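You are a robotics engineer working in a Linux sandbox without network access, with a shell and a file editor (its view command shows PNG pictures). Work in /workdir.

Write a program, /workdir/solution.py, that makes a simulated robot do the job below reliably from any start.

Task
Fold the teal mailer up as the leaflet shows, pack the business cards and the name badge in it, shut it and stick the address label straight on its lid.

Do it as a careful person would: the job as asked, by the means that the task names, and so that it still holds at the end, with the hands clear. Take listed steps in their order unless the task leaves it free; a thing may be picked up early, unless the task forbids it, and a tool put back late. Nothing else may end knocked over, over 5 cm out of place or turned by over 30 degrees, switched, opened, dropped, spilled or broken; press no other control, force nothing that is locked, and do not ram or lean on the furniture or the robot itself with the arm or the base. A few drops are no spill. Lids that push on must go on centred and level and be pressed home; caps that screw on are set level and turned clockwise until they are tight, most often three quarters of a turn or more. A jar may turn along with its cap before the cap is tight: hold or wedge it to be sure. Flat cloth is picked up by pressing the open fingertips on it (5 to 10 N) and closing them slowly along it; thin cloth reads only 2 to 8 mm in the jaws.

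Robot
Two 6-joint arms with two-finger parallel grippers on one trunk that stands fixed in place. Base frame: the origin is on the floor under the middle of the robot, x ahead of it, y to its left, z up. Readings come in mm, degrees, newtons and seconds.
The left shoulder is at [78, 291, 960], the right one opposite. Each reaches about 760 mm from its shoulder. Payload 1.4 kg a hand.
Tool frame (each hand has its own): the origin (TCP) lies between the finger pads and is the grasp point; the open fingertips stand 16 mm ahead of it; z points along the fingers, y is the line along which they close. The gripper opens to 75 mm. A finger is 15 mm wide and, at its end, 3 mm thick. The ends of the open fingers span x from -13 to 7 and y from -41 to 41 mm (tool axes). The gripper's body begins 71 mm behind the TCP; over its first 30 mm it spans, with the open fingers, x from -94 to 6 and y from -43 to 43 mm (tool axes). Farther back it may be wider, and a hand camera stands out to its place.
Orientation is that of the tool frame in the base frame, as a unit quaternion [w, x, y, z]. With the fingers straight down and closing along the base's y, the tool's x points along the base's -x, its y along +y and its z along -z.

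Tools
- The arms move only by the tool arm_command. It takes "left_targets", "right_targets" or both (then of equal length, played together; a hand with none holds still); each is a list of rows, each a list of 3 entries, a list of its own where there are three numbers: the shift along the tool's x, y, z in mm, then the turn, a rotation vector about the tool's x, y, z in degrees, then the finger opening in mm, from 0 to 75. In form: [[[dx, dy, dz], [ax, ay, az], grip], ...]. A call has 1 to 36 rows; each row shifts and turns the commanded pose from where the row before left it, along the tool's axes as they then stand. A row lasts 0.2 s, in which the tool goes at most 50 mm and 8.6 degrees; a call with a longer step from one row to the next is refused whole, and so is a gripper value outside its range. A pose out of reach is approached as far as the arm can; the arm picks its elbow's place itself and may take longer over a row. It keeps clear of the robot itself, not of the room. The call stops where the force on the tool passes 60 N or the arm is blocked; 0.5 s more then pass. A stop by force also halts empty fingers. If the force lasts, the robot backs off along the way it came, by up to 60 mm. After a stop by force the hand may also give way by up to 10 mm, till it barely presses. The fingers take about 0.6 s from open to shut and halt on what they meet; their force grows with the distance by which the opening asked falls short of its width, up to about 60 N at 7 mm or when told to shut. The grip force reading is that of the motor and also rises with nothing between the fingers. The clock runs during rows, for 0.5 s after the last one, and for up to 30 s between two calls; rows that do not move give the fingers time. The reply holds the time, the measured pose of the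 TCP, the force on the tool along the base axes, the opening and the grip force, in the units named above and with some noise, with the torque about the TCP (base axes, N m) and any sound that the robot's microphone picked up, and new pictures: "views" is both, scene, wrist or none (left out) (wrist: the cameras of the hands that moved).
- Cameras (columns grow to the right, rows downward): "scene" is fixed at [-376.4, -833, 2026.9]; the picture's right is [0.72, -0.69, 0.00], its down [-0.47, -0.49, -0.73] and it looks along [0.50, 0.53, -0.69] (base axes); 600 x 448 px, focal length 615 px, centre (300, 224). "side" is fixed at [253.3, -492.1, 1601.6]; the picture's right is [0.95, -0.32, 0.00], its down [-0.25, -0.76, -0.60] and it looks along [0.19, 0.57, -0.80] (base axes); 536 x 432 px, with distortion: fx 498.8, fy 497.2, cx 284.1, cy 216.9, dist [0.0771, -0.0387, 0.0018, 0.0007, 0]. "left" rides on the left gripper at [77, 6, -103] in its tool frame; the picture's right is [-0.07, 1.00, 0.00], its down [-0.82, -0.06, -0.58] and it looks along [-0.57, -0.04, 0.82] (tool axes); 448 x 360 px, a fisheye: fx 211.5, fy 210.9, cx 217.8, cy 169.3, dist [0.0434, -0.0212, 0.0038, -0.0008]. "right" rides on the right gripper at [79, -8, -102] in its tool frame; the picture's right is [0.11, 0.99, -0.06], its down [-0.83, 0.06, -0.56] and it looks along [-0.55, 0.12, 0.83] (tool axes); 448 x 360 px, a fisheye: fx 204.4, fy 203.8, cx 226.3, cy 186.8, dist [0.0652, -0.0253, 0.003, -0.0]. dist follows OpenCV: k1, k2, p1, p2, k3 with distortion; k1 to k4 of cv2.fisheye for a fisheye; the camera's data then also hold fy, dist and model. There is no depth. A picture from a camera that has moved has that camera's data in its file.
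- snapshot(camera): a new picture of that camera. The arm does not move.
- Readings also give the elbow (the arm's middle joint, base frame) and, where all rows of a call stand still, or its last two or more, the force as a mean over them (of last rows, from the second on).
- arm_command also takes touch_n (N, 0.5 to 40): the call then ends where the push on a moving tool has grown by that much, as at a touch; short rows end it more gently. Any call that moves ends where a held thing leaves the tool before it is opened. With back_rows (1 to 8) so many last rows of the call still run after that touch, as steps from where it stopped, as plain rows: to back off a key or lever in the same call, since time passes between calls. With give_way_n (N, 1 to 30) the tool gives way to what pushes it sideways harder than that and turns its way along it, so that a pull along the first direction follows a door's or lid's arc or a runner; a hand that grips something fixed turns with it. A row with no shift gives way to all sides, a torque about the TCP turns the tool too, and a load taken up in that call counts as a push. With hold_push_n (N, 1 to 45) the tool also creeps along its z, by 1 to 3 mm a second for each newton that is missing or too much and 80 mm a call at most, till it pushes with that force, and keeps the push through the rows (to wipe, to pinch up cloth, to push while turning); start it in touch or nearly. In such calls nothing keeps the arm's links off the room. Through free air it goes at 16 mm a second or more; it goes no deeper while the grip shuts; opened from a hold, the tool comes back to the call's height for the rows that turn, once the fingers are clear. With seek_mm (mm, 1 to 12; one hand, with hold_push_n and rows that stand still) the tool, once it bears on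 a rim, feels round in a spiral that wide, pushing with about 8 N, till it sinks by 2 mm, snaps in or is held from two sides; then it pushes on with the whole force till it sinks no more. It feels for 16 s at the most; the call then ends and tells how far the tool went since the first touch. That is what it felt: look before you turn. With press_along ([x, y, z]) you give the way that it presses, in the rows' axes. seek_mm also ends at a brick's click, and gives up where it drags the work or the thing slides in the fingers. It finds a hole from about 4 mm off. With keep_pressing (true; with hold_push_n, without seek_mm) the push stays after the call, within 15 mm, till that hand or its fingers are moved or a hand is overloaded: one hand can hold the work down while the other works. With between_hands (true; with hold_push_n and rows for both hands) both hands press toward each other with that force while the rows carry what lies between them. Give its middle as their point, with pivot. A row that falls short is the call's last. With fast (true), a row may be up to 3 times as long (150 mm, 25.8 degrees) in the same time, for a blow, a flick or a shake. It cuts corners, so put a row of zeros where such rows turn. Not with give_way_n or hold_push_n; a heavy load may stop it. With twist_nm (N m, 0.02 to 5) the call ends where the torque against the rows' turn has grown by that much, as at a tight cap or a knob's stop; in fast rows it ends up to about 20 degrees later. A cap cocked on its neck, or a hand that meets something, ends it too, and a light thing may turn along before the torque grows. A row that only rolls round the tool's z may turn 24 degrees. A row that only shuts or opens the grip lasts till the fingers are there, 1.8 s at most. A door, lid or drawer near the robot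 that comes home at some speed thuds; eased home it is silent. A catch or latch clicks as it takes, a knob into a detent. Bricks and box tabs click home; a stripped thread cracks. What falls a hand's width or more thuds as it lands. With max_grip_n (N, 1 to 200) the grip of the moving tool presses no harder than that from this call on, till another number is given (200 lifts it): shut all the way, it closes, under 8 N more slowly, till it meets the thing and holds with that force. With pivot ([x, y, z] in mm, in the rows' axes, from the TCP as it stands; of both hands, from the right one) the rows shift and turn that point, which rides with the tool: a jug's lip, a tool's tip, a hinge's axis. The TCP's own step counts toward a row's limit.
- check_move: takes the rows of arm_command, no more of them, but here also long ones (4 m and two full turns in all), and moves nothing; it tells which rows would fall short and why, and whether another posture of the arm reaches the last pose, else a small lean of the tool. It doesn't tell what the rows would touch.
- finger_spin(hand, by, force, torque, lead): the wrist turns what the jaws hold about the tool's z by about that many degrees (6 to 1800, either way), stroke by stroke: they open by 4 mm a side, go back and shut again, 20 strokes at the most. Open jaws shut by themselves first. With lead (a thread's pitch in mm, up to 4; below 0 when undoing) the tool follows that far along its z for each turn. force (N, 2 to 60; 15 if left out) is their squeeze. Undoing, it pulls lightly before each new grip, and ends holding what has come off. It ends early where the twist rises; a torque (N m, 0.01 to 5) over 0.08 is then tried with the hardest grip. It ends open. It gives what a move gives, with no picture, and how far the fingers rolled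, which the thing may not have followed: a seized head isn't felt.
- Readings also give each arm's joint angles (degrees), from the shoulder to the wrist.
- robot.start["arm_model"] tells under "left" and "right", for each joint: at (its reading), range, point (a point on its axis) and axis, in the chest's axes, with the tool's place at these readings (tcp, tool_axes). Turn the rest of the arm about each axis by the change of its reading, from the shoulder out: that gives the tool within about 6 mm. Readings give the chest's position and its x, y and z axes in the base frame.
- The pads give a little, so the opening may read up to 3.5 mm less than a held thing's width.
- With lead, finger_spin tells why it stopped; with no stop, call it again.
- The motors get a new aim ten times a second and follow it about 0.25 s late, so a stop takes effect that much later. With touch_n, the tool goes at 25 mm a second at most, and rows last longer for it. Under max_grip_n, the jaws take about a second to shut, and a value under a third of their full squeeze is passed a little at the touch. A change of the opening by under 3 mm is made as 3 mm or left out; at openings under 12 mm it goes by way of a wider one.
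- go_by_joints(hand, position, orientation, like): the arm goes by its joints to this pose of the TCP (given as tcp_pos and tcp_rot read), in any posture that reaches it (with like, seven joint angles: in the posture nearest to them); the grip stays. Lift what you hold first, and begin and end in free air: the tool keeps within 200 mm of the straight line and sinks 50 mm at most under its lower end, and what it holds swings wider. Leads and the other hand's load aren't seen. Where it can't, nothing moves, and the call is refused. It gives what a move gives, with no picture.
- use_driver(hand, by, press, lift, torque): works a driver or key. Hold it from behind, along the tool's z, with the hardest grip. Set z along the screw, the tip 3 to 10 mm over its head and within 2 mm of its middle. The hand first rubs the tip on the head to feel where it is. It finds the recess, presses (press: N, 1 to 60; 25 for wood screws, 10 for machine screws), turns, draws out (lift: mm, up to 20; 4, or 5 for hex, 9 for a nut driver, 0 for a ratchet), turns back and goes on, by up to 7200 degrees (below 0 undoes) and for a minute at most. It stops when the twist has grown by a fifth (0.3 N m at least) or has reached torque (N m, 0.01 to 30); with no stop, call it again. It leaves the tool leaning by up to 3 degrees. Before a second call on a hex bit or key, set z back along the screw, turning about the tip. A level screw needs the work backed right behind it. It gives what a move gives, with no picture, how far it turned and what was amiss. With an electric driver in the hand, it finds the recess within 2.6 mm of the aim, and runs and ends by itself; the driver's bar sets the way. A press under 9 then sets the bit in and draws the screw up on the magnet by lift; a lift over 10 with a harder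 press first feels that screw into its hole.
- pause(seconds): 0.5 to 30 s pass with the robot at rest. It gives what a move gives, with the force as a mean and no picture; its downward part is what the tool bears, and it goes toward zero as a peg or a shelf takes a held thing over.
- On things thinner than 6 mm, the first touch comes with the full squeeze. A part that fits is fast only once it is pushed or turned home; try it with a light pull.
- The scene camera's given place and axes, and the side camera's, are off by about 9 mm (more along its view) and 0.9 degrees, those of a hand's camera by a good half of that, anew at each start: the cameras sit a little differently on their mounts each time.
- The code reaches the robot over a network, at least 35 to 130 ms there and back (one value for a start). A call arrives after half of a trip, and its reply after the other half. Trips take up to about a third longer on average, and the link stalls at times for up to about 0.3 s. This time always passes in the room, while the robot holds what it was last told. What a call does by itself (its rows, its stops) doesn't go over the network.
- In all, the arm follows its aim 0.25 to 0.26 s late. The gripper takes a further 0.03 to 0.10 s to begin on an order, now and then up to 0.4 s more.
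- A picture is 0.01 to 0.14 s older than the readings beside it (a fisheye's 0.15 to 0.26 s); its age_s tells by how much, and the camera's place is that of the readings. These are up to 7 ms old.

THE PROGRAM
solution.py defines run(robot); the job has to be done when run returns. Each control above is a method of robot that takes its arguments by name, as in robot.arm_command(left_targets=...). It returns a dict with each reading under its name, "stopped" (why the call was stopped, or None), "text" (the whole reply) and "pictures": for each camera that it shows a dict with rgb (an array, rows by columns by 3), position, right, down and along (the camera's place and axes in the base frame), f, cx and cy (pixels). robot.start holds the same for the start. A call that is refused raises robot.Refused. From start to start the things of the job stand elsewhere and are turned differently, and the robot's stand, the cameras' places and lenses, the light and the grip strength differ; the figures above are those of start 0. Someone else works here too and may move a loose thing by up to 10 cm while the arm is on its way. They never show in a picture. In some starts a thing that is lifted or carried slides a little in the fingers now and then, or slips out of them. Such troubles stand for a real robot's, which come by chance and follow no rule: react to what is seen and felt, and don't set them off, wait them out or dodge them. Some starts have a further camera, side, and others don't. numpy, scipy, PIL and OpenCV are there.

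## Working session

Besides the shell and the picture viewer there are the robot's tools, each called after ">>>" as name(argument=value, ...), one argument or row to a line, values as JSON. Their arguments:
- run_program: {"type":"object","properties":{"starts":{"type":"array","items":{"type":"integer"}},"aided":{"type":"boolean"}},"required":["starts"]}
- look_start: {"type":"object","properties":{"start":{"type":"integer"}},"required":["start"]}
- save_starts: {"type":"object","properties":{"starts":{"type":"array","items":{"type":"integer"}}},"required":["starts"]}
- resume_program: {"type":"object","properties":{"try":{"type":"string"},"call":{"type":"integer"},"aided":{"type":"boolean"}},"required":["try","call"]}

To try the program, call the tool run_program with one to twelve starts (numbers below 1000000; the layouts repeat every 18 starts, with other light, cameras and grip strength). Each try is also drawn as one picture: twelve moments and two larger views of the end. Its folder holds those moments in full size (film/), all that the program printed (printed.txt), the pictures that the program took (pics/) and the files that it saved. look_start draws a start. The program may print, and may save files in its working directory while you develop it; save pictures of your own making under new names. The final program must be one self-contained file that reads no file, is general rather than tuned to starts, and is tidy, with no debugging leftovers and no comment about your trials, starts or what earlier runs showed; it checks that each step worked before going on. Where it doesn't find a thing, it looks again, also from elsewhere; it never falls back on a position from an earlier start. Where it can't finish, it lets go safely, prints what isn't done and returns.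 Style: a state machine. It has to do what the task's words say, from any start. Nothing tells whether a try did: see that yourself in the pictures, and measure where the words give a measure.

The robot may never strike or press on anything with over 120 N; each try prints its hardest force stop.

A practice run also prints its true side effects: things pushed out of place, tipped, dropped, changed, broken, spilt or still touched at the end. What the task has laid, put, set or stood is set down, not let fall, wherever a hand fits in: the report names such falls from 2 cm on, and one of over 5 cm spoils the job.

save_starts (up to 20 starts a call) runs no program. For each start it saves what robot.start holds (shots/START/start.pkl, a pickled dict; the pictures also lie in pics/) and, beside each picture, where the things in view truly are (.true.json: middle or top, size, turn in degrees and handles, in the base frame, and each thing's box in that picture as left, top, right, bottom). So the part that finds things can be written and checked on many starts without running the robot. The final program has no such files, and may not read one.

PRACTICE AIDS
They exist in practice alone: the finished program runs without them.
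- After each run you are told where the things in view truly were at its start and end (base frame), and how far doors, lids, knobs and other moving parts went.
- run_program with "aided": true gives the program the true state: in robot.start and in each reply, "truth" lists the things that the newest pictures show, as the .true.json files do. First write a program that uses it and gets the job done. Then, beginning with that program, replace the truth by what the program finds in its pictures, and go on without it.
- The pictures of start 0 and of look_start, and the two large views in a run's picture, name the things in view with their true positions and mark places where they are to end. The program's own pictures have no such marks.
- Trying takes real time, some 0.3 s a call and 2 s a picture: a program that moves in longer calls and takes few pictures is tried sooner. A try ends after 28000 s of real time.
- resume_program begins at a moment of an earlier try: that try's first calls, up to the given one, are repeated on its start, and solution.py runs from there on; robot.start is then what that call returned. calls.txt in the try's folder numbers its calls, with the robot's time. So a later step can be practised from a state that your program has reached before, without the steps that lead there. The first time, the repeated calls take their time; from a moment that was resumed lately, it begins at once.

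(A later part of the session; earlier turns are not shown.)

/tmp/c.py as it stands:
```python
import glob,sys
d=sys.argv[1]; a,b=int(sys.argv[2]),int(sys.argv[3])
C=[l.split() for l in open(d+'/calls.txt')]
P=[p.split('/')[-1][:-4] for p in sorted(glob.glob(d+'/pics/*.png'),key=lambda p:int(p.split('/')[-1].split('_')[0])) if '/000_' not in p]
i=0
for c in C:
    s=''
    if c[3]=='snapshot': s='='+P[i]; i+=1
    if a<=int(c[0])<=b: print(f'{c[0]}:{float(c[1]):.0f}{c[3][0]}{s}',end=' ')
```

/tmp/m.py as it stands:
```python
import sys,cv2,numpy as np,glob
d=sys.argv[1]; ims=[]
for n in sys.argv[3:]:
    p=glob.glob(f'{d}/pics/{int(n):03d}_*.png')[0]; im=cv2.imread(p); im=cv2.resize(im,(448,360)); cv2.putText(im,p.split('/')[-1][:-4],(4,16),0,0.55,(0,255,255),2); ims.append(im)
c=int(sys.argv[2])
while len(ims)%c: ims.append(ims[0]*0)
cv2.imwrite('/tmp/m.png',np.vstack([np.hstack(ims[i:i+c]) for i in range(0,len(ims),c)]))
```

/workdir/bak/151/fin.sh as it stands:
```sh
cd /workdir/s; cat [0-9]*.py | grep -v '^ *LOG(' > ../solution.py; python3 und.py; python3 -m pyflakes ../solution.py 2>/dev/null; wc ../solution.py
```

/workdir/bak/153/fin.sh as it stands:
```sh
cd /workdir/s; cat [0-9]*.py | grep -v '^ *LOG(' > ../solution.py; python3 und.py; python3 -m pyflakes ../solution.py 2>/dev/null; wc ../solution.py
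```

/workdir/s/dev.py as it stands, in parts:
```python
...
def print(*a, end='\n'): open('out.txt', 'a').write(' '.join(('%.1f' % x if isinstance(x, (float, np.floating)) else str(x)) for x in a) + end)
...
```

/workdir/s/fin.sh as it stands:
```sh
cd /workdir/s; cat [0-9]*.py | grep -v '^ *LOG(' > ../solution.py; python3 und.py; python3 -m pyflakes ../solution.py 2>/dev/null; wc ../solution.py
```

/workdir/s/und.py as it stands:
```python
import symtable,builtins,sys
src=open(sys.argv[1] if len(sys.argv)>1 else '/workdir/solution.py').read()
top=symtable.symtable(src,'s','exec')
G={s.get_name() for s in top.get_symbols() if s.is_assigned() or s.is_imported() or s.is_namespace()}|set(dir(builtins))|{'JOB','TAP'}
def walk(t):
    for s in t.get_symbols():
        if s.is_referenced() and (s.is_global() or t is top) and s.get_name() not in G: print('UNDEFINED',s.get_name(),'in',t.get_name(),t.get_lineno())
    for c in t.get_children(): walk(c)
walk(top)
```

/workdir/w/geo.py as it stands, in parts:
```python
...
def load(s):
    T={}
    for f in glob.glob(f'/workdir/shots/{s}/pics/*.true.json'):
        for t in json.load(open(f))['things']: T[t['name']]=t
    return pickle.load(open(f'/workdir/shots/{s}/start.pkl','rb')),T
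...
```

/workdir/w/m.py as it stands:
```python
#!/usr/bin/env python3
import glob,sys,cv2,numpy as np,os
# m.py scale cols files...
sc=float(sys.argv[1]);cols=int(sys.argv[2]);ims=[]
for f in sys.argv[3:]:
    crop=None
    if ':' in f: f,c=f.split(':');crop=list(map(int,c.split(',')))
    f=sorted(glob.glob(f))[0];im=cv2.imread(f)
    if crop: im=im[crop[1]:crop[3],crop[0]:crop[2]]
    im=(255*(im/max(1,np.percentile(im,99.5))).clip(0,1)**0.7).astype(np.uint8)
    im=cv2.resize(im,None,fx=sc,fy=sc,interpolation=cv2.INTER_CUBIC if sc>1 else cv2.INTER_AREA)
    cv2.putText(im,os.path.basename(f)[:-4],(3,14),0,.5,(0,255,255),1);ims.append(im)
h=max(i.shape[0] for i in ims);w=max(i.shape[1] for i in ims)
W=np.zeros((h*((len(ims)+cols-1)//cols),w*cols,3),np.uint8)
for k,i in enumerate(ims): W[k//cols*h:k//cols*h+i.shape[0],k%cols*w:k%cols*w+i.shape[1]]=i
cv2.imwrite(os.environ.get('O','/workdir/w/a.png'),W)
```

```bash
cd /workdir/s && sed -n 135,175p /workdir/runs/168_start720013/out.txt; cat 80_job.py
```

```text
    leans {'r': 0, 'l': 0}
    M 386,-71,753/-90 LID=93 fl=86
#637 t1468 shut
#637 t1468 press_lid
    strain 0.0
    leans {'r': 0}
    gape 62.9 59.1
#646 t1486 take_label
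    label 26.2 85 15 1 [144.1 704.2] 0.0
    strain 5.6
    leans {'l': 0}
    M 465,-70,753/-90 LID=99
#657 t1512 take_label
    label 3.8 0 15 1 [  0.  995.2] 0.0
#666 t1532 stick_label
    M 465,-70,753/-90 LID=104
    held 1 0.92 [-1.9  3.7  2.6] [ 1.5 -2.2  1.5]
#682 t1568 press_label
    strain 42.9
    leans {'r': 0}
#708 t1611 inspect
    M 470,-69,753/-95 LID=94
    askew 5.7 [17.9 -1.7 60.9]
#716 t1630 real 1923 cpu 124 MB 292
# ---------------------------------------------------------------------------- the state machine

SITES = np.array(list(itertools.product(np.arange(335, 486, 15.0), np.arange(-240, 241, 24.0), np.arange(-114, -65, 8.0))))
OVERHANG = 21           # of the front wall over the bench's edge, for the first fold
LABEL_SEATS = shift(20, 0, WALL + CARD) @ turn(Z, np.array([90, -90]))
LABEL_SAG = 6           # degrees by which it hangs from the jaws
CLEARING_TILTS, PACKING_TILTS, OVER_WALL = (20, 30, 10, 0, 38, -10, 45), (36, 32, 40), 68
HOLDING_GRIP = {CARDS: 10, BADGE: 4}       # newtons
FLAP_ROOM = 5           # the least gap between the front wall and an item
UNBEARABLE = 90         # the strain at which a script is not played
STATES = ('survey', 'lay_out_blank', 'fold_front', 'fold_back', 'fold_ears', 'fold_sides', 'pack', 'settle_items',
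          'fold_wings', 'fold_flap', 'shut', 'press_lid', 'take_label', 'stick_label', 'press_label', 'inspect')
PATIENCE = dict.fromkeys(STATES, 14) | {'lay_out_blank': 30, 'pack': 20, 'press_lid': 4}       # visits that a state may have


def cheapest(options):
    return min(options, key=lambda option: option[0])


class Job:
    """Each state is a method that does a part of the job, or sees it done, and names the next state."""

    def __init__(self, robot):
        self.bench = Bench()
        self.hands = Hands(robot, self.bench)
        self.eyes, self.worker = Eyes(self.hands), Worker(self.hands)
        self.slider = Slider(self.worker)
        self.state, self.visits = 'survey', Counter()
        self.setbacks = 0               # since the last recovery
        self.shortfalls = 0             # of the arms, since the mailer was last moved
        self.peaks, self.locked = {}, set()
        self.label_grip = self.label_home = None

    @property
    def mailer(self):
        return self.bench.mailer

    def run(self):
        while self.state != 'done':
            self.visits[self.state] += 1
            if self.visits[self.state] > PATIENCE[self.state] or self.setbacks > 3:
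                self.give_up()
                return
            self.advance()

    def advance(self):
        try:
            if self.setbacks:
                self.recover()
            self.state = getattr(self, self.state)()
        except Setback as setback:
            print(f'{self.state}: {setback}')
            self.setbacks += 1

    def recover(self):
        """Frees the hands after a setback and looks at the mailer anew."""
        self.free_hands()
        if self.mailer:
            self.eyes.watch(PANEL)
        if self.hands[RIGHT].load:
            self.lay_aside(self.swept_by(self.mailer.pose[None]))
        self.setbacks = 0

    def give_up(self):
        print('Not done:', ', '.join(STATES[STATES.index(self.state):]).replace('_', ' '))
        for step in (self.recover, self.return_label, lambda: self.hands.park(LEFT), lambda: self.hands.park(RIGHT)):
            try:
                step()
            except Setback as setback:
                print(f'letting go: {setback}')

    def free_hands(self):
        if self.hands[RIGHT].has_lost_item():
            item, self.hands[RIGHT].load = self.hands[RIGHT].held(), None
            self.eyes.note(item._replace(pose=shift(*place(item.pose)[:2], self.bench.height + item.size[Z])))
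        for hand in sorted(HANDS, key=lambda hand: -place(self.hands[hand].pose)[Z]):
            if self.hands[hand].load is None:
                self.worker.withdraw(hand)
                self.hands[hand].squeeze = FULL_GRIP
            if self.hands[hand].adrift:
                self.shortfalls += 1
                self.hands.realign(hand)

    # ---- choosing where to work

    def loose_items(self):
        return [self.bench.things[name] for name in ITEMS if name not in self.bench.packed]

    def site_costs(self, sites):
        """How poor these places are for the mailer as it is, whatever is to be done there."""
        points = carry(sites, self.mailer.moved(np.eye(4)).edges()[0][::5])
        gaps = self.bench.distance(points, self.bench.movable).min(1)
        crowding = sum(distance_to_block(points, *item.block()).min(1) < 15 for item in self.loose_items())
        return 3 * np.maximum(15 - gaps, 0) + 8 * crowding

    def lanes(self, sites):
        """The room that the mailer at these places leaves the right arm on its way out to the loose items."""
        points = carry(sites, self.mailer.moved(np.eye(4)).edges()[0][::10])[..., :2]
        way = np.vstack([np.linspace(place(item.pose), SHOULDER[RIGHT], 10)[:4, :2] for item in self.loose_items()])
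        return np.min([norm(points - point, axis=-1).min(-1) for point in way], 0)

    def best_site(self, scripts, sites, fits_here, leans=LEANS):
        """The best pose for the mailer (None: where it is) and the best of the scripts to play there."""
        x, y = place(sites)[:, X], place(sites)[:, Y]
        costs = self.site_costs(sites)
        liking = 0.06 * np.abs(x - 395) + 0.025 * np.abs(y) + 0.12 * np.abs(yaw_of(sites) + 90 - 0.6 * atan(y, x))
        order = np.argsort(costs + liking)
        costs += (30 if 20 < self.mailer['back'] < 50 else 10) + 0.5 * liking
        options = []
        for rank, script in enumerate(scripts if fits_here else []):
            options.append((self.worker.judge_at_mailer(script, self.mailer.pose, leans)[0] + 2 * rank + 15 * self.shortfalls, None, rank))
        for few in [order[:90:2]] + np.array_split(order, len(order) // 90 + 1):
            for rank, script in enumerate(scripts):
                totals = costs[few] + self.worker.judge_at_mailer(script, sites[few], leans)[0] + 2 * rank
                options.append((totals.min(), sites[few[totals.argmin()]], rank))
            total, site, choice = cheapest(options)
            if total < costs.min() + 15:
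                break
        if site is not None:
            self.shortfalls = 0
        LOG('site', choice, site is not None and (place(site), yaw_of(site)), total, [int(o[0]) for o in options if o[1] is None], len(options))
        return site, choice

    def bring_mailer(self, scripts, leans=LEANS, overhang=-10, lane=0):
        """Takes the mailer to where one of the scripts can be played, and tells which."""
        def jutting(poses):
            return -self.bench.inset(carry(poses, [(x, -HALF_DEPTH, 0) for x in (-HALF_WIDTH, HALF_WIDTH)])).min(-1)

        sites = shift(SITES[:, 0], SITES[:, 1], place(self.mailer.pose)[Z]) @ turn(Z, SITES[:, 2])
        sites, fits_here = sites[jutting(sites) < overhang], jutting(self.mailer.pose) < overhang + 10
        if lane:
            lanes = self.lanes(sites)
            lane = min(lane, np.percentile(lanes, 70))
            sites, fits_here = sites[lanes >= lane], fits_here and self.lanes(self.mailer.pose) > lane - 25
        site, choice = self.best_site(scripts, sites, fits_here, leans)
        if site is not None:
            self.carry_mailer(site)
        return choice

    def work_on_mailer(self, scripts, later=(), leans=LEANS):
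        return self.perform(scripts[self.bring_mailer([script + list(later) for script in scripts], leans)], later, leans=leans)

    def perform(self, script, later=(), path=None, leans=LEANS):
        """Makes room for a script and for the mailer's path, and plays the script; gives the hands' leans."""
        frame = self.mailer.pose
        strain, leans = self.worker.judge_at_mailer(script + list(later), frame, leans)
        LOG('strain', strain)
        if strain > UNBEARABLE:
            raise Setback('there is no room for the next move')
        sweeps = self.worker.sweeps(script, frame, leans)
        self.make_room(np.vstack(list(sweeps.values()) + ([] if path is None else [self.swept_by(path)])))
        for hand in sweeps:
            self.hands.make_way(hand, frame @ key_ways(script, hand)[0] @ turn(Y, leans[hand]))
        LOG('leans', leans)
        self.worker.play(script, frame, leans)
        return leans

    def swept_by(self, path):
        points = carry(path, self.mailer.moved(np.eye(4)).edges()[0][::4]).reshape(-1, 3)
        return np.c_[points, np.full(len(points), 4)]

    def easiest(self, scripts, leans=LEANS):
        return min(scripts, key=lambda script: self.worker.judge_at_mailer(script, self.mailer.pose, leans)[0])

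    def carry_mailer(self, site):
        """A side wall that stands half rolled juts into its own hand's way to the front wall, so the other hand carries."""
        here = self.mailer.pose
        unhindered = [hand for hand in HANDS if hand in self.locked or self.mailer[f'{hand} outer'] < 25]
        script = self.easiest([carry_script(hand, self.mailer, inv(here) @ site) for hand in unhindered or HANDS])
        self.perform(script, path=blend(here, site, np.linspace(0, 1, 8)))
        self.bench.mailer = self.mailer.moved(site)
        self.eyes.watch()

    def make_room(self, spheres):
        """Sets aside the items that lie in the way of these spheres (x, y, z, radius)."""
        for name in [item.name for item in self.loose_items() if item.name in self.bench.movable]:
            if (distance_to_block(spheres[:, :3], *self.bench.things[name].block()) - spheres[:, 3]).min() < 10:
                self.bench.vain_tries[name] += 1
                self.set_aside(name, spheres)
                self.bench.vain_tries[name] = 0

    # ---- handling the items

    def is_inside(self, item):
        return len(self.locked) == 2 and (np.abs(place(inv(self.mailer.pose) @ item.pose)[:2]) < (HALF_WIDTH, HALF_DEPTH)).all()

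    def find_loose(self, name):
        """Looks for an item. One that proves to lie in the box is noted as packed, and None is given."""
        self.hands.park(LEFT)
        item = self.eyes.find(name, RIGHT)
        if not self.is_inside(item):
            return item
        self.bench.packed[name] = self.bench.things.pop(name)._replace(pose=inv(self.mailer.pose) @ item.pose)
        return None

    def grip_costs(self, item, poses, tilts):
        """The grips (half turn, tilt) with these tilts, and how hard each is with the item at each of these poses."""
        grips = list(itertools.product((0, 180), tilts))
        ignoring = (item.name, MAILER) if self.mailer['front'] < 20 else (item.name,)
        return grips, np.array([tilts.index(tilt) + self.worker.judge(pick_script(RIGHT, item, on_item(item, half_turn, tilt)), poses, ignoring)[0]
                                for half_turn, tilt in grips])

    def pick_up(self, item, tilts):
        """Picks an item up, if a grip with one of these tilts is in reach; tells whether one was."""
        grips, costs = self.grip_costs(item, item.pose, tilts)
        half_turn, tilt = grips[costs.argmin()]
        LOG('easiest', half_turn, tilt, costs.min())
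        if costs.min() > 20:
            return False
        arm, (hover, lower) = self.hands[RIGHT], pick_script(RIGHT, item, on_item(item, half_turn, tilt))
        self.worker.play([hover], item.pose)
        if not self.eyes.still_there(item.name, RIGHT):
            raise Setback(f'the {item.name} moved')
        self.worker.play([lower], item.pose)
        self.hands.grasp(RIGHT, item.size[Y], HOLDING_GRIP[item.name])
        arm.load = item._replace(pose=inv(on_item(item, 0, tilt)))
        del self.bench.things[item.name]
        self.hands.follow(RIGHT, [Way(shift(0, 0, 45) @ arm.aim.pose, arm.aim.grip)])
        return True

    def put_down(self, seat, depth):
        arm = self.hands[RIGHT]
        *lower, leave = put_script(RIGHT, arm.aim.grip, inv(arm.load.pose), depth)
        self.worker.play(lower, seat)
        self.eyes.note(arm.load._replace(pose=seat))
        arm.load = None
        self.worker.play([leave], seat)
        arm.squeeze = FULL_GRIP

    def best_rake(self, item):
        """The cost, script and frame of the best way to draw an item to where it can be gripped."""
        headings = np.arange(0, 360, 10.0)
        frames, options = rake_frames(item, headings), []
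        for length in (50, 100):
            paths = shift(*(-np.linspace(0.4 * length, length + 15, 5)[:, None] * frames[:, None, :3, 0]).T) @ item.pose
            outline = np.vstack([item._replace(pose=np.eye(4)).corners()[1::2], np.zeros(3)])
            points = carry(paths, outline)
            room = np.minimum(self.bench.distance(points, (item.name,)), self.bench.inset(points) - 15).min((0, 2))
            ends = shift(*-length * frames[:, :3, 0].T) @ item.pose
            costs = (3 * np.maximum(8 - room, 0) + 0.4 * np.minimum(self.grip_costs(item, ends, CLEARING_TILTS)[1].min(0), 60)
                     + 0.1 * np.maximum(norm((place(ends) - SHOULDER[RIGHT])[:, :2], axis=1) - 480, 0) + 3 * np.abs(sin(2 * headings)))
            for tilt, roll in itertools.product(range(0, 61, 5), (0, 90, -90, 180)):
                script = rake_script(RIGHT, length, tilt, roll)
                totals = costs + self.worker.judge(script, frames, (item.name,))[0] + abs(tilt - 10) / 8
                options.append((totals.min(), script, frames[totals.argmin()]))
        return cheapest(options)

    def set_aside(self, name, spheres):
        """Lays an item where it is easy to pick up and clear of these spheres."""
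        for _ in range(5):
            item = self.find_loose(name)
            if item is None:
                return
            if self.pick_up(item, CLEARING_TILTS):
                self.lay_aside(spheres)
                return
            neighbours = [other.name for other in self.loose_items() if other.name != name and apart(other.pose, item.pose)[0] < 200]
            cost, script, frame = self.best_rake(item)
            LOG('rake', cost, place(item.pose), yaw_of(frame), place(script[1].ways[-1].pose)[X])
            if cost > 25 and neighbours and self.pick_up(self.eyes.find(neighbours[0], RIGHT), CLEARING_TILTS):
                self.lay_aside(np.vstack([spheres, np.r_[place(item.pose), 150]]))
            elif cost < 90:
                self.worker.play(script, frame)
                self.eyes.note(item._replace(pose=shift(*place(self.hands[RIGHT].pose - frame)[:2], 0) @ item.pose))
            else:
                break
        raise Setback(f'the {name} cannot be picked up')

    def lay_aside(self, spheres):
        item = self.hands[RIGHT].load
        spots = level_points(np.arange(260, 640, 15.0), np.arange(-620, 60, 15.0), self.bench.height + item.size[Z]).reshape(-1, 3)
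        out = (spots - SHOULDER[RIGHT]) * [1, 1, 0]
        seats = shift(*spots.T) @ turn(Z, atan(out[:, Y], out[:, X]))
        corners = carry(seats, item._replace(pose=np.eye(4)).corners()[1::2])
        low = spheres[spheres[:, Z] - spheres[:, 3] < self.bench.height + 40]
        room = np.min([self.bench.distance(corners).min(1), self.bench.distance(spots) - 25, self.bench.inset(corners).min(1) + 15,
                       [(distance_to_block(low[:, :3], seat, item.size / 2) - low[:, 3]).min() for seat in seats]], 0)
        costs = (0.03 * np.maximum(55 - room, 0) ** 2 + 0.04 * np.abs(norm(out, axis=1) - 430) + 0.04 * np.abs(spots[:, Y] + 440)
                 + self.worker.judge(put_script(RIGHT, item.size[Y], inv(item.pose), 35), seats, ())[0])
        LOG('aside', item.name, spots[costs.argmin()], costs.min(), room[costs.argmin()])
        self.put_down(seats[costs.argmin()], 35)

    def lay_strains(self, grip, sites):
        """How hard it is to lay the label with this grip, from the front and from the back."""
        return self.worker.judge(sum(lay_script(LEFT, *grip), []), sites[..., None, :, :] @ LABEL_SEATS, (MAILER,))[0]

    def return_label(self):
        if self.hands[LEFT].load:
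            self.worker.play(sum(lay_script(LEFT, *self.label_grip), []), self.label_home)
            self.hands[LEFT].load = None

    def lock_side(self, hand, leans):
        """Levers on a rolled side wall till its tabs click, and lets it go."""
        arm, clicks = self.hands[hand], self.hands.clicks
        for _ in range(4):
            self.worker.play([squeeze_step(hand, min(arm.width + 3.5, 20))], self.mailer.pose, leans)
            if arm.width < 6.8:
                break
        for step in lever_steps(hand):
            home = self.hands.clicks >= clicks + 2
            self.worker.play([step], self.mailer.pose, leans)
            if home or apart(arm.pose, arm.aim.pose)[0] > 90:
                break
        self.hands.wait(6)
        slid = place(arm.pose - self.mailer.pose @ astride_side(hand, 98, 29, 0))
        self.bench.mailer = self.mailer.moved(shift(*slid[:2], 0) @ self.mailer.pose)
        self.hands.let_go(hand, 18)
        self.worker.play(leave_side(hand, arm.width), self.mailer.pose, leans)

    def press_on_lid(self, spots, push):
        self.perform(self.easiest([press_script(hand, spots, push) for hand in (RIGHT, LEFT)]))

    def next_peak(self, crease, usual, wanted, most):
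        """How far to overbend a crease: as usual at first, then by what the last bend fell short."""
        if crease in self.peaks and self.mailer[crease] > wanted - 30:
            usual = max(usual, self.peaks[crease] + (wanted - self.mailer[crease]) / SPRING)
        self.peaks[crease] = min(usual, most)
        return self.peaks[crease]

    # ---- the states

    def survey(self):
        self.eyes.survey()
        return 'lay_out_blank'

    def lay_out_blank(self):
        """Slides the blank till its front wall juts out over the bench's edge, and makes the first fold."""
        def overhangs(poses):
            return -self.bench.inset(carry(poses, [(x, -HALF_DEPTH - WALL, 0) for x in (-50, 50)]))

        if self.mailer['front'] > 50:
            return 'fold_front'
        facing_edge = turn(Z, yaw_of(self.bench.corner) - 90)
        sites = shift(400, np.arange(-260, 261, 10.0), place(self.mailer.pose)[Z]) @ facing_edge
        sites = sites @ shift(0, overhangs(sites).mean(1) - OVERHANG, 0)
        scripts = [first_fold_script(hand, self.mailer, tilt) for tilt in (30, 26, 22, 19) for hand in HANDS]
        here = overhangs(self.mailer.pose)
        ready = here.min() > 14 or (self.mailer['front'] > 30 and abs(wrap(yaw_of(self.mailer.pose) + 90)) < 40)
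        site, choice = self.best_site(scripts, sites, ready, SLIGHT_LEANS)
        if site is None:
            self.perform(scripts[choice], leans=SLIGHT_LEANS)
            self.eyes.watch(['front'])
        else:
            short = max(OVERHANG - here.min(), 0) * (apart(site, self.mailer.pose)[0] < 30 and here.min() > 0)
            path = self.slider.path(site @ shift(0, -short, 0))
            self.make_room(self.swept_by(path) + [0, 0, 0, 10])
            if not self.slider.slide(path):
                print('lay_out_blank: something lies where a fingertip came down')
                for name in ITEMS:
                    self.find_loose(name)
            self.eyes.watch()
        return 'lay_out_blank'

    def fold_front(self):
        if self.mailer['front'] > 84 or self.peaks.get('front') == 165:
            return 'fold_back'
        peak = self.next_peak('front', 149, 89, 165)
        self.work_on_mailer([front_script(hand, self.mailer, peak) for hand in HANDS])
        self.eyes.watch(['front'])
        return 'fold_front'

    def fold_back(self):
        if self.mailer['back'] > 85.5 or (self.mailer['back'] > 75 and self.peaks.get('back') == 165):
            return 'fold_ears'
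        if self.mailer['back'] < 28:
            scripts = [lift_lid_script(hand, self.mailer) for hand in (RIGHT, LEFT)]
            sequels = [back_script(hand, self.mailer.folded({'back': 40}), 151) for hand in (RIGHT, LEFT)]
            choice = self.bring_mailer([script + sequel for script, sequel in zip(scripts, sequels)], SLIGHT_LEANS)
            self.perform(scripts[choice], leans=SLIGHT_LEANS)
        else:
            peak = self.next_peak('back', 151, 89, 165)
            self.work_on_mailer([back_script(hand, self.mailer, peak) for hand in (RIGHT, LEFT)])
        self.eyes.watch(['back', 'lid', 'front'])
        return 'fold_back'

    def fold_ears(self):
        for hand in HANDS:
            peaks = {end: self.next_peak(f'{hand} {end} ear', usual, 93, 162) for end, usual in (('back', 154), ('front', 144))
                     if hand not in self.locked and self.mailer[f'{hand} {end} ear'] < 84}
            if peaks:
                self.work_on_mailer([ears_script(hand, self.mailer, peaks)])
                self.eyes.watch([f'{hand} back ear', f'{hand} front ear'])
                return 'fold_ears'
        self.eyes.fixed.update(name for name in PANEL if name.endswith('ear'))
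        return 'fold_sides'

    def fold_sides(self):
        if not self.locked and self.mailer['back'] < 83.5 and self.visits['fold_sides'] % 2:
            self.work_on_mailer([back_script(hand, self.mailer) for hand in (RIGHT, LEFT)])
            self.eyes.watch(['back'])
            return 'fold_sides'
        for hand in (RIGHT, LEFT):
            if hand not in self.locked:
                clicks = self.hands.clicks
                script = straddle_side(hand) if self.mailer[f'{hand} outer'] > 73 else side_script(hand, self.mailer)
                self.lock_side(hand, self.work_on_mailer([script], lever_steps(hand)[:3], SLIGHT_LEANS))
                self.eyes.watch([f'{hand} {part}' for part in ('outer', 'top', 'inner')])
                if self.hands.clicks > clicks and self.mailer[f'{hand} outer'] > 73:
                    self.locked.add(hand)
                    self.eyes.fixed.update(locked_side(hand))
                    self.bench.mailer = self.mailer.folded(locked_side(hand))
                return 'fold_sides'
        return 'pack'

    def pack(self):
        if not self.loose_items():
            return 'settle_items'
        item = self.loose_items()[0]
        seat, room = seat_in_mailer(item), 15 * self.visits['pack']
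        tilts = tuple(tilt + np.clip(0.6 * self.mailer['lid'] - 2, 0, 6) for tilt in PACKING_TILTS)      # clear of a lid that leans
        if not self.is_inside(item):
            script = put_script(RIGHT, item.size[Y], on_item(item, 0, tilts[0]), OVER_WALL, seat)
            self.bring_mailer([script], NO_LEAN, lane=60 + room)
        item = self.find_loose(item.name)
        if item and self.pick_up(item, tilts):
            self.eyes.watch()
            self.hands.park(LEFT)
            self.put_down(self.mailer.pose @ seat, OVER_WALL)
            self.eyes.watch()
        elif item:
            self.set_aside(item.name, self.swept_by(self.mailer.pose[None]) + [0, 0, 0, room])
        return 'pack'

    def settle_items(self):
        """Slides an item that lies where the flap comes down to the back, and has it looked at anew."""
        for name, item in self.bench.packed.items():
            front, back = np.sort(item.corners()[:, Y])[[0, -1]]
            if front + HALF_DEPTH < FLAP_ROOM and self.visits['settle_items'] < 5:
                hand = RIGHT if place(item.pose)[X] > 0 else LEFT
                self.work_on_mailer([snug_script(hand, item, HALF_DEPTH - back)], leans=SLIGHT_LEANS)
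                self.eyes.watch()
                self.eyes.note(self.bench.packed.pop(name)._replace(pose=self.mailer.pose @ seat_in_mailer(item)))
                return 'pack'
        return 'fold_wings'

    def fold_wings(self):
        for hand in HANDS:
            if self.mailer[f'{hand} wing'] < 92:
                self.work_on_mailer([wing_script(hand, self.mailer, self.next_peak(f'{hand} wing', 174, 98, 195))])
                self.eyes.watch([f'{hand} wing'])
                return 'fold_wings'
        return 'fold_flap'

    def fold_flap(self):
        if self.mailer['flap'] > 45:
            return 'shut'
        self.work_on_mailer([flap_script(hand, self.mailer, 110) for hand in HANDS])
        self.eyes.watch(['flap'])
        return 'fold_flap'

    def shut(self):
        """Tucks the flap in. Under a lid that hangs ajar the box can't be carried, so then it stays where it is."""
        if self.mailer['lid'] > 70:
            return 'press_lid'
        scripts = [shut_script(hand, self.mailer) for hand in (RIGHT, LEFT)]
        ajar = self.mailer['lid'] > 25
        self.perform(self.easiest(scripts, NO_LEAN) if ajar else scripts[self.bring_mailer(scripts, NO_LEAN, overhang=4)], leans=NO_LEAN)
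        self.eyes.watch(['lid', 'flap'])
        return 'shut'

    def press_lid(self):
        """Presses the lid home. It is home when a light touch finds it no higher at the front than at the hinge."""
        self.press_on_lid([(0, 42), (0, -42)], 2)
        at_hinge, _, at_front, _ = self.worker.stations
        LOG('gape', at_hinge[Z], at_front[Z])
        if at_front[Z] < at_hinge[Z] + 2:
            return 'take_label'
        self.press_on_lid([(0, -42)], 6 + 3 * self.visits['press_lid'])
        self.eyes.watch(['lid', 'flap'])
        return 'shut'

    def take_label(self):
        """Peels the label off; where it could not be laid then, the box is first pushed farther out."""
        self.hands.park(RIGHT)
        label = self.eyes.find(LABEL, LEFT)
        pushes = np.array([0, 25, 40, 55, 70, 85, 100])
        sites = self.mailer.pose @ shift(0, pushes, 0)
        pinning = self.worker.judge(sum(pin_steps(RIGHT, LABEL_SEATS[0]), []), sites, (MAILER,))[0]
        site_costs, options = pinning + (pushes > 0) * (14 + 0.1 * pushes + self.site_costs(sites)), []
        for swing, side in itertools.product(range(-75, 76, 15), (1, -1)):
            costs = self.lay_strains((swing, side), sites).min(1) + site_costs + 0.25 * abs(swing)
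            for pitch in range(30, 56, 5):
                peel = peel_script(LEFT, swing, pitch, side)
                strain = self.worker.judge(peel, label.pose, (LABEL,))[0] + 0.4 * (pitch - 30)
                options.append((costs.min() + strain, pushes[costs.argmin()], peel, swing, side))
        _, push, peel, swing, side = cheapest(options)
        LOG('label', _, push, swing, side, self.lay_strains((swing, side), self.mailer.pose), self.worker.judge(peel, label.pose, (LABEL,))[0])
        if push:
            self.perform(self.easiest([push_script(hand, push) for hand in HANDS]), leans=SLIGHT_LEANS)
            self.bench.mailer = self.mailer.moved(self.mailer.pose @ shift(0, push, 0))
            self.eyes.watch()
            return 'take_label'
        self.worker.play(peel, label.pose)
        if self.eyes.still_there(LABEL, LEFT):
            raise Setback('the label has stayed on the feeder')
        self.hands[LEFT].load = label._replace(pose=inv(on_label(-27, 0, swing, -LABEL_SAG, side)))
        self.label_grip, self.label_home = (swing, side), self.bench.things.pop(LABEL).pose
        return 'stick_label'

    def stick_label(self):
        if self.hands[LEFT].load is None:
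            return 'press_label'
        seat = LABEL_SEATS[self.lay_strains(self.label_grip, self.mailer.pose).argmin()]
        hover, lay, leave = lay_script(LEFT, *self.label_grip)
        self.worker.play(hover, self.mailer.pose @ seat)
        self.eyes.watch()
        frame = self.mailer.pose @ seat @ inv(self.eyes.slip_of_label(LEFT))
        self.worker.play(hover + lay, frame)
        self.eyes.note(Thing(STUCK_LABEL, self.mailer.pose @ seat, 1.0))
        self.hands[LEFT].load = None
        pin, unpin = pin_steps(RIGHT, seat)
        try:
            self.worker.play(pin, self.mailer.pose)
        finally:
            self.worker.play(leave, frame)
        self.worker.play(unpin, self.mailer.pose)
        return 'press_label'

    def press_label(self):
        self.hands.park(LEFT)
        seat = inv(self.mailer.pose) @ self.eyes.find(STUCK_LABEL, RIGHT).pose
        spots = carry(seat, [(-5, 0, 0), (-28, -16, 0), (-28, 16, 0), (28, 16, 0), (28, -16, 0)])
        self.press_on_lid(spots[:, :2], 5)
        return 'inspect'

    def inspect(self):
        label = self.eyes.find(STUCK_LABEL, RIGHT)
        self.eyes.watch(['lid'])
        for hand in HANDS:
            self.hands.park(hand)
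        if self.mailer['lid'] < 80:
            print('Not done: the lid has come open.')
        askew = wrap(yaw_of(label.pose) - yaw_of(self.mailer.pose), 90)
        LOG('askew', askew, place(inv(self.mailer.pose) @ label.pose))
        if abs(askew) > 8:
            print(f'Not done: the label sits {abs(askew):.0f} degrees askew.')
        return 'done'


def run(robot):
    Job(robot).run()
```

```bash
cd /workdir/s && sh fin.sh && cp ../solution.py /workdir/bak/168/solution_final.py && grep -n "LOG\|VERBOSE\|RESUME" ../solution.py | head
```

```text
  2698  16669 141566 ../solution.py
```

```bash
cd /workdir/runs/168_start720013 && ls; ls film; sed -n 666,716p calls.txt | cut -c1-220; python3 /tmp/c.py /workdir/runs/168_start720013 660 716; cd /workdir/s; grep -n "def lay_script" -A32 7*.py; grep -n "def pin_steps" -A16 7*.py; grep -n "def slip_of_label" -A28 65_eyes.py
```

```text
calls.txt
film
film.png
log.pkl
out.txt
pics
printed.txt
solution.py
states.pkl
00_0s.png
01_45s.png
02_95s.png
03_136s.png
04_219s.png
05_370s.png
06_570s.png
07_769s.png
08_964s.png
09_1126s.png
10_1393s.png
11_1630s.png
666 1532.5 s snapshot
667 1536.2 s arm_command
668 1537.1 s arm_command
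669 1540.7 s arm_command
670 1540.8 s snapshot
671 1544.7 s arm_command
672 1544.8 s snapshot
673 1546.5 s arm_command
674 1547.4 s arm_command
675 1550.6 s arm_command
676 1558.6 s arm_command
677 1560.0 s arm_command
678 1560.8 s arm_command
679 1561.6 s arm_command
680 1563.3 s arm_command
681 1566.7 s arm_command
682 1568.4 s arm_command
683 1574.4 s arm_command
684 1577.6 s arm_command
685 1577.7 s snapshot
686 1580.9 s arm_command
687 1581.7 s arm_command
688 1582.5 s arm_command
689 1584.5 s arm_command
690 1585.9 s arm_command
691 1587.6 s arm_command
692 1588.4 s arm_command
693 1590.2 s arm_command
694 1591.7 s arm_command
695 1593.3 s arm_command
696 1594.2 s arm_command
697 1595.0 s arm_command
698 1596.8 s arm_command
699 1598.2 s arm_command
700 1600.1 s arm_command
701 1600.9 s arm_command
702 1601.7 s arm_command
703 1603.5 s arm_command
704 1605.0 s arm_command
705 1606.6 s arm_command
706 1607.4 s arm_command
707 1609.3 s arm_command
708 1610.7 s arm_command
709 1613.7 s arm_command
710 1613.8 s snapshot
711 1617.7 s arm_command
712 1622.0 s arm_command
713 1622.1 s snapshot
714 1622.2 s snapshot
715 1626.6 s arm_command
716 1630.2 s arm_command
660:1519s=723_left 661:1523a 662:1524a 663:1525a 664:1527a 665:1532a 666:1532s=729_left 667:1536a 668:1537a 669:1541a 670:1541s=733_right 671:1545a 672:1545s=735_right 673:1546a 674:1547a 675:1551a 676:1559a 677:1560a 678:1561a 679:1562a 680:1563a 681:1567a 682:1568a 683:1574a 684:1578a 685:1578s=749_right 686:1581a 687:1582a 688:1582a 689:1584a 690:1586a 691:1588a 692:1588a 693:1590a 694:1592a 695:1593a 696:1594a 697:1595a 698:1597a 699:1598a 700:1600a 701:1601a 702:1602a 703:1604a 704:1605a 705:1607a 706:1607a 707:1609a 708:1611a 709:1614a 710:1614s=774_right 711:1618a 712:1622a 713:1622s=777_right 714:1622s=778_left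 715:1627a 716:1630a 72_handling.py:74:def lay_script(hand, swing, side):
72_handling.py-75-    """Rolls the label down from its far end; the other hand pins it while the jaws draw off."""
72_handling.py-76-    def at(x, z, pitch, back=0.0):
72_handling.py-77-        return on_label(x, z, swing, pitch, side, back)
72_handling.py-78-
72_handling.py-79-    return ([Step(hand, [Way(at(-19, 65, 18))], True)],
72_handling.py-80-            [Step(hand, [Way(at(-19, 50, 30), speed=8)] + [Way(at(*stage), speed=5) for stage in ((-19, 36, 30), (-24, 20, 25), (-28, 6, 22))])],
72_handling.py-81-            [Step(hand, [Way(at(-28, 9, 22), 12)] * 4 + [Way(at(-28, 9, 22, 30), 12, speed=5), Way(at(-28, 35, 22, 70), 12)])])
72_handling.py-82-
72_handling.py-83-
72_handling.py-84-def pin_steps(hand, seat):
72_handling.py-85-    """Steps that hold the label's far half down on the lid, and that leave it."""
72_handling.py-86-    high, on = (leaning(hand, *place(seat @ shift(16, 0, z)), 0.9) for z in (35, 1))
72_handling.py-87-    return [Step(hand, [Way(high), Way(on), Way(on, force=down(6))], True)], [Step(hand, [Way(on), Way(high)])]
72_handling.py-88-
72_handling.py-89-
72_handling.py:84:def pin_steps(hand, seat):
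72_handling.py-85-    """Steps that hold the label's far half down on the lid, and that leave it."""
72_handling.py-86-    high, on = (leaning(hand, *place(seat @ shift(16, 0, z)), 0.9) for z in (35, 1))
72_handling.py-87-    return [Step(hand, [Way(high), Way(on), Way(on, force=down(6))], True)], [Step(hand, [Way(on), Way(high)])]
72_handling.py-88-
72_handling.py-89-
155:    def slip_of_label(self, holder):
156-        """How the held label has shifted and turned in the jaws, as the other hand sees it against the lid."""
157-        label, hand = self.hands[holder].held(), OTHER[holder]
158-        finds = [(0.45, label)]
159-        for distance in (200, 240, 220, 270, 250, 300, 330):
160-            pose = self.viewpoint(hand, label.corners(), UP + 0.3 * (label.pose[:3, 2] - [0, SIDE[hand], 0]), distance)
161-            if pose is None or unit(place(pose @ self.hands[hand].mount - label.pose)) @ label.pose[:3, 2] < 0.55:
162-                continue
163-            self.hands.go(hand, pose, WIDE_OPEN)
164-            view = self.hands.look(hand)
165-            finds += [fit_thing(label._replace(pose=label.pose @ shift(-27, 0, 0) @ turn(Z, yaw) @ shift(27, 0, 0)), [view], (6, 6, 3, 5, 5, 8))
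166-                      for yaw in (0, -8, 8, -16, 16, -24, 24)]
167-            if max(share for share, _ in finds) > 0.7:
168-                break
169-        _, seen = max(finds, key=lambda find: find[0])
170-        slip = inv(label.pose) @ seen.pose
171-        LOG('held', len(finds) // 7, '%.2f' % _, place(slip), rotvec_of(slip))
172-        return shift(*place(slip)[:2], 0) @ turn(Z, yaw_of(slip))
173-
174-    def watch(self, unsure=()):
175-        """The free hands bring the mailer's model up to date, from other places where need be; gives their views."""
176-        seen = self.bench.mailer
177-        free = sorted((hand for hand in HANDS if self.hands[hand].load is None), key=lambda hand: apart(self.hands[hand].pose, seen.pose))
178-        for stray in (0, 0.2, 0.4, 0.6):
179-            aimed_at, points = seen, seen.edges()[0][::10]
180-            for hand in free:
181-                self.aim(hand, points, self.random.normal((-0.35, -0.7 * SIDE[hand], 1), (stray, stray, 0)),
182-                         150 + 0.28 * norm(np.ptp(points, axis=0)) + 100 * stray)
183-            views = [self.hands.look(hand) for hand in free]
```

```bash
cd /workdir/runs/168_start720013 && ls pics | tail -14; python3 /tmp/m.py /workdir/runs/168_start720013 3 729 733 735 749 774 777
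```

```text
729_left.json
729_left.png
733_right.json
733_right.png
735_right.json
735_right.png
749_right.json
749_right.png
774_right.json
774_right.png
777_right.json
777_right.png
778_left.json
778_left.png
```

View /tmp/m.png

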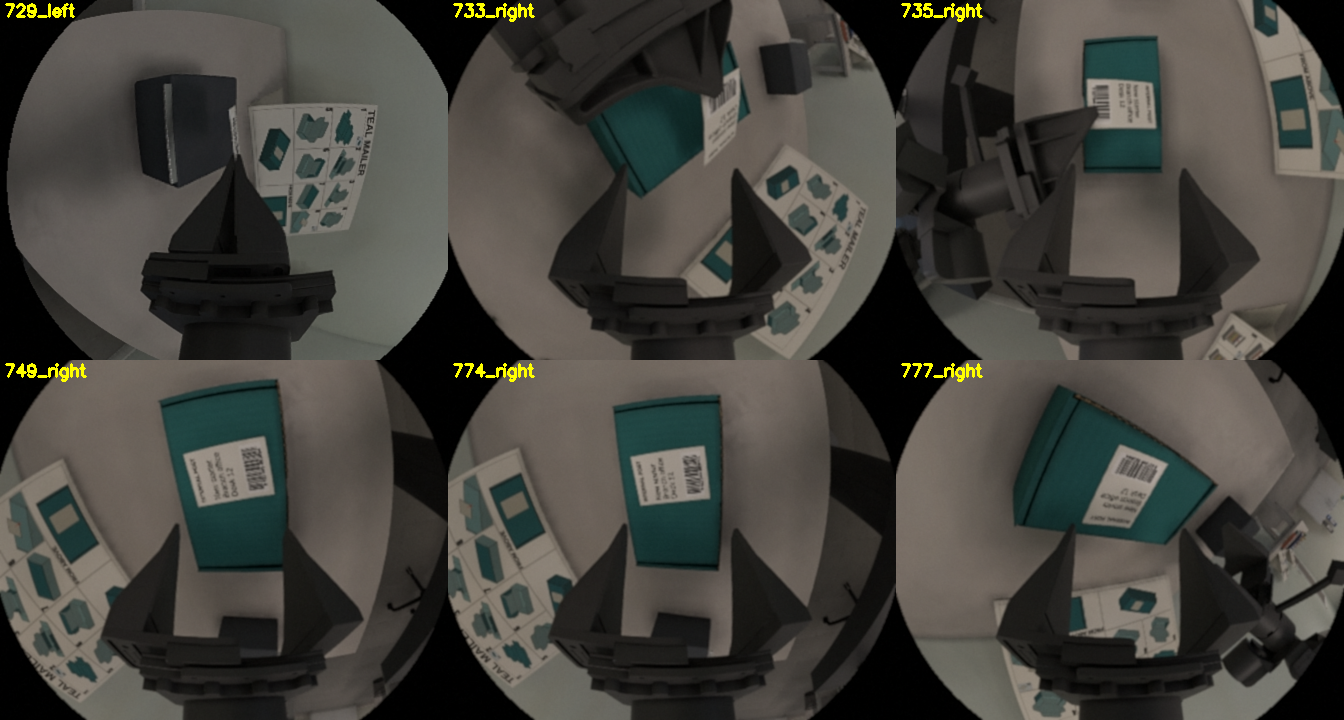

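```bash
cd /workdir/s && cat dev.py | head -60; cat > /tmp/q.py <<'E'
import pickle,numpy as np
from scipy.spatial.transform import Rotation as R
L=pickle.load(open('/workdir/runs/168_start720013/log.pkl','rb'))
print(type(L),len(L)); print(L[-5] if not isinstance(L,dict) else list(L)[:5])
E
python3 /tmp/q.py | cut -c1-1500
```

```text
# ---- DEV
import pickle, time, traceback, zlib, base64, io, builtins
np.set_printoptions(precision=1, suppress=True, linewidth=200)
def print(*a, end='\n'): open('out.txt', 'a').write(' '.join(('%.1f' % x if isinstance(x, (float, np.floating)) else str(x)) for x in a) + end)
def LOG(*a): print('   ', *[{k[0]: int(v) for k, v in x.items()} if isinstance(x, dict) else x for x in a])
SHORT = lambda n: ''.join(w[0] for w in n.split()) if ' ' in n else n[:2].replace('li', 'LID')
TN = {'front': 'front wall', 'back': 'back wall', 'lid': 'lid', 'flap': 'tuck flap'}
for _s in HANDS: TN.update({f'{_s} {a}': f'{_s} {b}' for a, b in (('front ear',) * 2, ('back ear',) * 2, ('wing', 'lid wing'), ('outer', 'outer wall'), ('top', 'wall top'), ('inner', 'inner wall'))})
TN = {k: 'teal mailer ' + v for k, v in TN.items()}; TN['floor'] = 'teal mailer'
TC = {'floor': (0, 0), 'lid': (0, 166.7), 'flap': (0, 246.5), 'back': (0, 83.9), 'front': (0, -83.9)}
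for _s in HANDS: TC.update({f'{_s} {n}': (SIDE[_s] * x, y) for n, (x, y) in {'wing': (114.2, 168.2), 'back ear': (122.6, 82.4), 'front ear': (122.6, -82.4), 'outer': (129.8, 0), 'top': (161.2, 0), 'inner': (192, 0)}.items()})
def true_mailer(T, fresh, old=None):
    ang = np.array([T[TN[n]].get('now', 0) if TN[n] in fresh or (old is None and TN[n] in T) else (0 if old is None else old[n]) for n in PANEL], float)
    m = Mailer(np.eye(4), ang); N = [n for n in PANEL if TN[n] in fresh and all(TN[PANELS[k].name] in fresh for k in hangs_on(PANEL[n]))]
    f = T['teal mailer']
    for n in PANEL:
        kids = [k for k in PANEL if k != n and MOVED_BY[PANEL[k], PANEL[n]] and TN[k] in fresh]
        if kids and TN[n] not in fresh and 'teal mailer' in fresh:
            p = m.moved(shift(*f['centre']) @ turn(Z, f['yaw']))
            ang[PANEL[n]] = min(range(0, 120, 2), key=lambda a: sum(norm(place(p.folded({n: a}).frames[PANEL[k]] @ shift(*TC[k], 0)) - T[TN[k]]['centre']) for k in kids))
    if len(N) < 4: return Mailer(shift(*f['centre']) @ turn(Z, f['yaw']), ang)
    A = np.array([place(m.frames[PANEL[n]] @ shift(*TC[n], 0)) for n in N]); B = np.array([T[TN[n]]['centre'] for n in N])
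    R = turn(Z, np.degrees(np.angle((((B - B.mean(0))[:, :2] @ [1, 1j]) * ((A - A.mean(0))[:, :2] @ [1, 1j]).conj()).sum())))
    return Mailer(shift(*B.mean(0)) @ R @ shift(*-A.mean(0)), ang)
def brief(m, g=None): return '%d,%d,%d/%.0f ' % (*place(m.pose).round(), yaw_of(m.pose)) + ' '.join('%s=%.0f' % (SHORT(n), m[n]) for n in PANEL if (abs(m[n]) > 2.5 if g is None else abs(m[n] - g.get(n, 0)) > 3.5 and not g.update({n: m[n]})))
class Tap:
    def __init__(s, r): s.r = r; s.start = r.start; s.Refused = r.Refused; s.n = 0; s.t = 0; s.log = []; s.T = {}; s.age = {}; s.states = []; s.tracks = []; s.note('start', {}, r.start)
    def note(s, name, k, r):
        for t in r.get('truth', []):
            o = s.T.get(t['name'])
            if o and 'mailer' not in t['name'] and 'slat' not in t['name'] and t['name'] not in JOB.bench.packed and JOB.hands[RIGHT].load is None and norm(np.subtract(o['centre'], t['centre'])[:2]) > 8: print('   ~#%d' % s.n, t['name'], np.int32(t['centre']), int(t.get('yaw', 0)), t.get('tilt'))
            s.T[t['name']] = t; s.age[t['name']] = s.n
        s.t = r['time_s'] if 'time_s' in r else s.t
        j = globals().get('JOB')
        s.log.append((s.n, name, k, {a: ({c: {u: v for u, v in p.items() if u != 'rgb'} for c, p in b.items()} if a == 'pictures' else b) for a, b in r.items() if a != 'text'},
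                      j and {h: (j.hands[h].command, j.hands[h].wanted, j.hands[h].aim.pose, j.hands[h].aim.force, j.hands[h].errors) for h in HANDS}))
        ex = [f'{a}: {r[a]}'.split('; the comm')[0].replace('stopped: stopped in', 'stop')[:110] for a in r if (a not in s.start or a == 'stopped') and not a.startswith(('stopped ', 'stops ')) and r[a] is not None and not any(w in a for w in ('allow', 'mean', 'truth', 'taken'))]
        if ex: print('   !#%d' % s.n, *ex)
    def fresh(s, n): return {k for k, a in s.age.items() if a >= n}
    def __getattr__(s, name):
        def call(**k):
            if name == 'arm_command' and globals().get('FILM'): k['views'] = 'scene'
            r = getattr(s.r, name)(**k); s.n += 1; s.note(name, k, r); return r
        return call
class _P(pickle.Pickler):
    def persistent_id(s, o):
        if isinstance(o, Tap): return 'TAP'
        if isinstance(o, type) and globals().get(o.__name__) is o and o.__name__ != 'Counter': return o.__name__
class _U(pickle.Unpickler):
    def persistent_load(s, n): return globals()[n]
def dump_job(j):
    d = j.bench.distances; j.bench.distances = None; f = io.BytesIO(); _P(f).dump(j); j.bench.distances = d; return zlib.compress(f.getvalue())
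def load_job(b):
    j = _U(io.BytesIO(zlib.decompress(b))).load(); j.bench.set_clutter(j.bench.clutter)
    f = Job(type('R', (), {'start': dict(TAP.start, pictures={h: dict(rgb=np.random.rand(30, 30, 3), f=1, fy=1, cx=1, cy=1, dist=[0], position=[0, 0, 0], along=[0, 0, 1], right=[1, 0, 0]) for h in HANDS})}))
    for get in (lambda j: j, lambda j: j.bench, lambda j: j.hands, lambda j: j.eyes, lambda j: j.worker, lambda j: j.hands[LEFT], lambda j: j.hands[RIGHT]):
        for k, v in vars(get(f)).items(): vars(get(j)).setdefault(k, v)
    return j
<class 'list'> 717
(712, 'arm_command', {'max_grip_n': 200, 'left_targets': [[[-11.649449584629433, -11.76597495274141, 8.082931156629556], [1.3362913969695802, -0.028271388738510508, 0.16362064913256255], 75.0], [[-12.159204858306868, -16.34764287587717, 7.354579747447257], [1.9926068932062784, -0.203197626026193, -0.13525010311113825], 75.0], [[-16.29655000215365, -25.685330820045472, 12.252558883196267], [3.008001010638065, -0.05491445521192791, -0.18937011417745797], 75.0], [[-12.390852005185439, -23.61946233303127, 12.43991824318962], [2.6740994286891797, 0.20378445891478197, -0.1604790317251452], 75.0], [[-11.48926421575932, -27.196322170072982, 15.583796861002067], [2.98648687609577, 0.5127360198102474, -0.17720675955167967], 75.0], [[-7.987223564861231, -24.35583798573401, 15.385510663564057], [2.6173690567746615, 0.7058597281512793, -0.16018768951555587], 75.0], [[-6.447991883434345, -27.35639674247665, 18.856062028744258], [2.8825517919051062, 1.0718437306169681, -0.18861504422595413], 75.0], [[-3.517324080383766, -23.89010657086458, 18.225927384001768], [2.4902987410880946, 1.1952795509429457, -0.18067337249894388], 75.0], [[-1.4850171846032083, -26.172950617930997, 21.953865724355826], [2.70119124246836, 1.6110052179796421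, -0.22317445143932518], 75.0], [[0.7454039940272725, -22.258334801524374, 20.862938528703097], [2.2954888295562266, 1.6617606060933816, -0.22152636156270525], 75.0], [[2.6066655660259284, -21.113901959658122, 22.007670976313484], [2.181190187087188, 1.870340107693
         4.68976874e+02],
       [-2.27558417e-01,  7.68136068e-01, -5.98484877e-01,
         1.25063763e+01],
       [ 2.25779558e-01, -5.56239949e-01, -7.99762909e-01,
         8.67540628e+02],
       [ 0.00000000e+00,  0.00000000e+00,  0.00000000e+00,
         1.00000000e+00]]), array([20.00689324, 51.19150314, 63.43994358, 54.07430853, 54.94784549,
       41.18980898]), array([[-9.48663152e-01, -3.13648142e-01, -4.07807249e-02,
         4.68338740e+02],
       [-2.29736107e-01,  7.71930812e-01, -5.92742898e-01,
         1.62519606e+01],
       [ 2.17392607e-01, -5.52944541e-01, -8.04358620e-01,
         8.70348841e+02],
       [ 0.00000000e+00,  0.00000000e+00,  0.00000000e+00,
         1.00000000e+00]]), array([0., 0., 0.]), array([-0.19338889,  0.22593034,  0.16408949, -0.46583595, -0.52505762,
       -0.13776333, -0.71616858, -0.09617508,  0.50864125,  0.11164868,
       -1.15236229,  0.03874197,  0.02866402,  0.29813004,  0.33554805,
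        0.12672695,  0.13940645,  4.84117009,  5.32124272, -7.00161383,
       -0.53893205, -0.27317784, -0.39272591])), 'right': (array([[-9.34991187e-01, -3.54376924e-01,  1.44386701e-02,
         4.74305642e+02],
       [-3.13861089e-01,  8.45680629e-01,  4.31642782e-01,
        -1.04750049e+02],
       [-1.65174745e-01,  3.99050460e-01, -9.01929063e-01,
         8.59996683e+02],
       [ 0.00000000e+00,  0.00000000e+00,  0.00000000e+00,
         1.00000000e+00]]), array([16.19186595, 46.68988027, 65.70216073, 59.60083681, 66.00501727,
       -2.91824183]), array([[-9.19996613e-01, -3.91853491e-01,  7.55472896e-03,
         4.72442946e+02],
       [-3.49334463e-01,  8.28604311e-01,  4.37470374e-01,
        -1.06101158e+02],
       [-1.77684174e-01,  3.99832135e-01, -8.99201089e-01,
         8.61943286e+02],
       [ 0.00000000e+00,  0.00000000e+00,  0.00000000e+00,
         1.00000000e+00]]), array([0., 0., 0.]), array([-0.26347019, -0.24492906,  0.60986325, -0.18357005, -1.50405274,
       -2.26693914,  0.71656654,  0.0960143 , -0.5083648 , -0.22360838,
       -1.42847478,  0.05242393,  0.02640523,  0.31419943,  0.27828972,
        0.12940787,  0.09512408, -3.01149423, -7.02344952,  4.75644011,
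        0.04871651,  0.25251967, -0.21653836]))})
```

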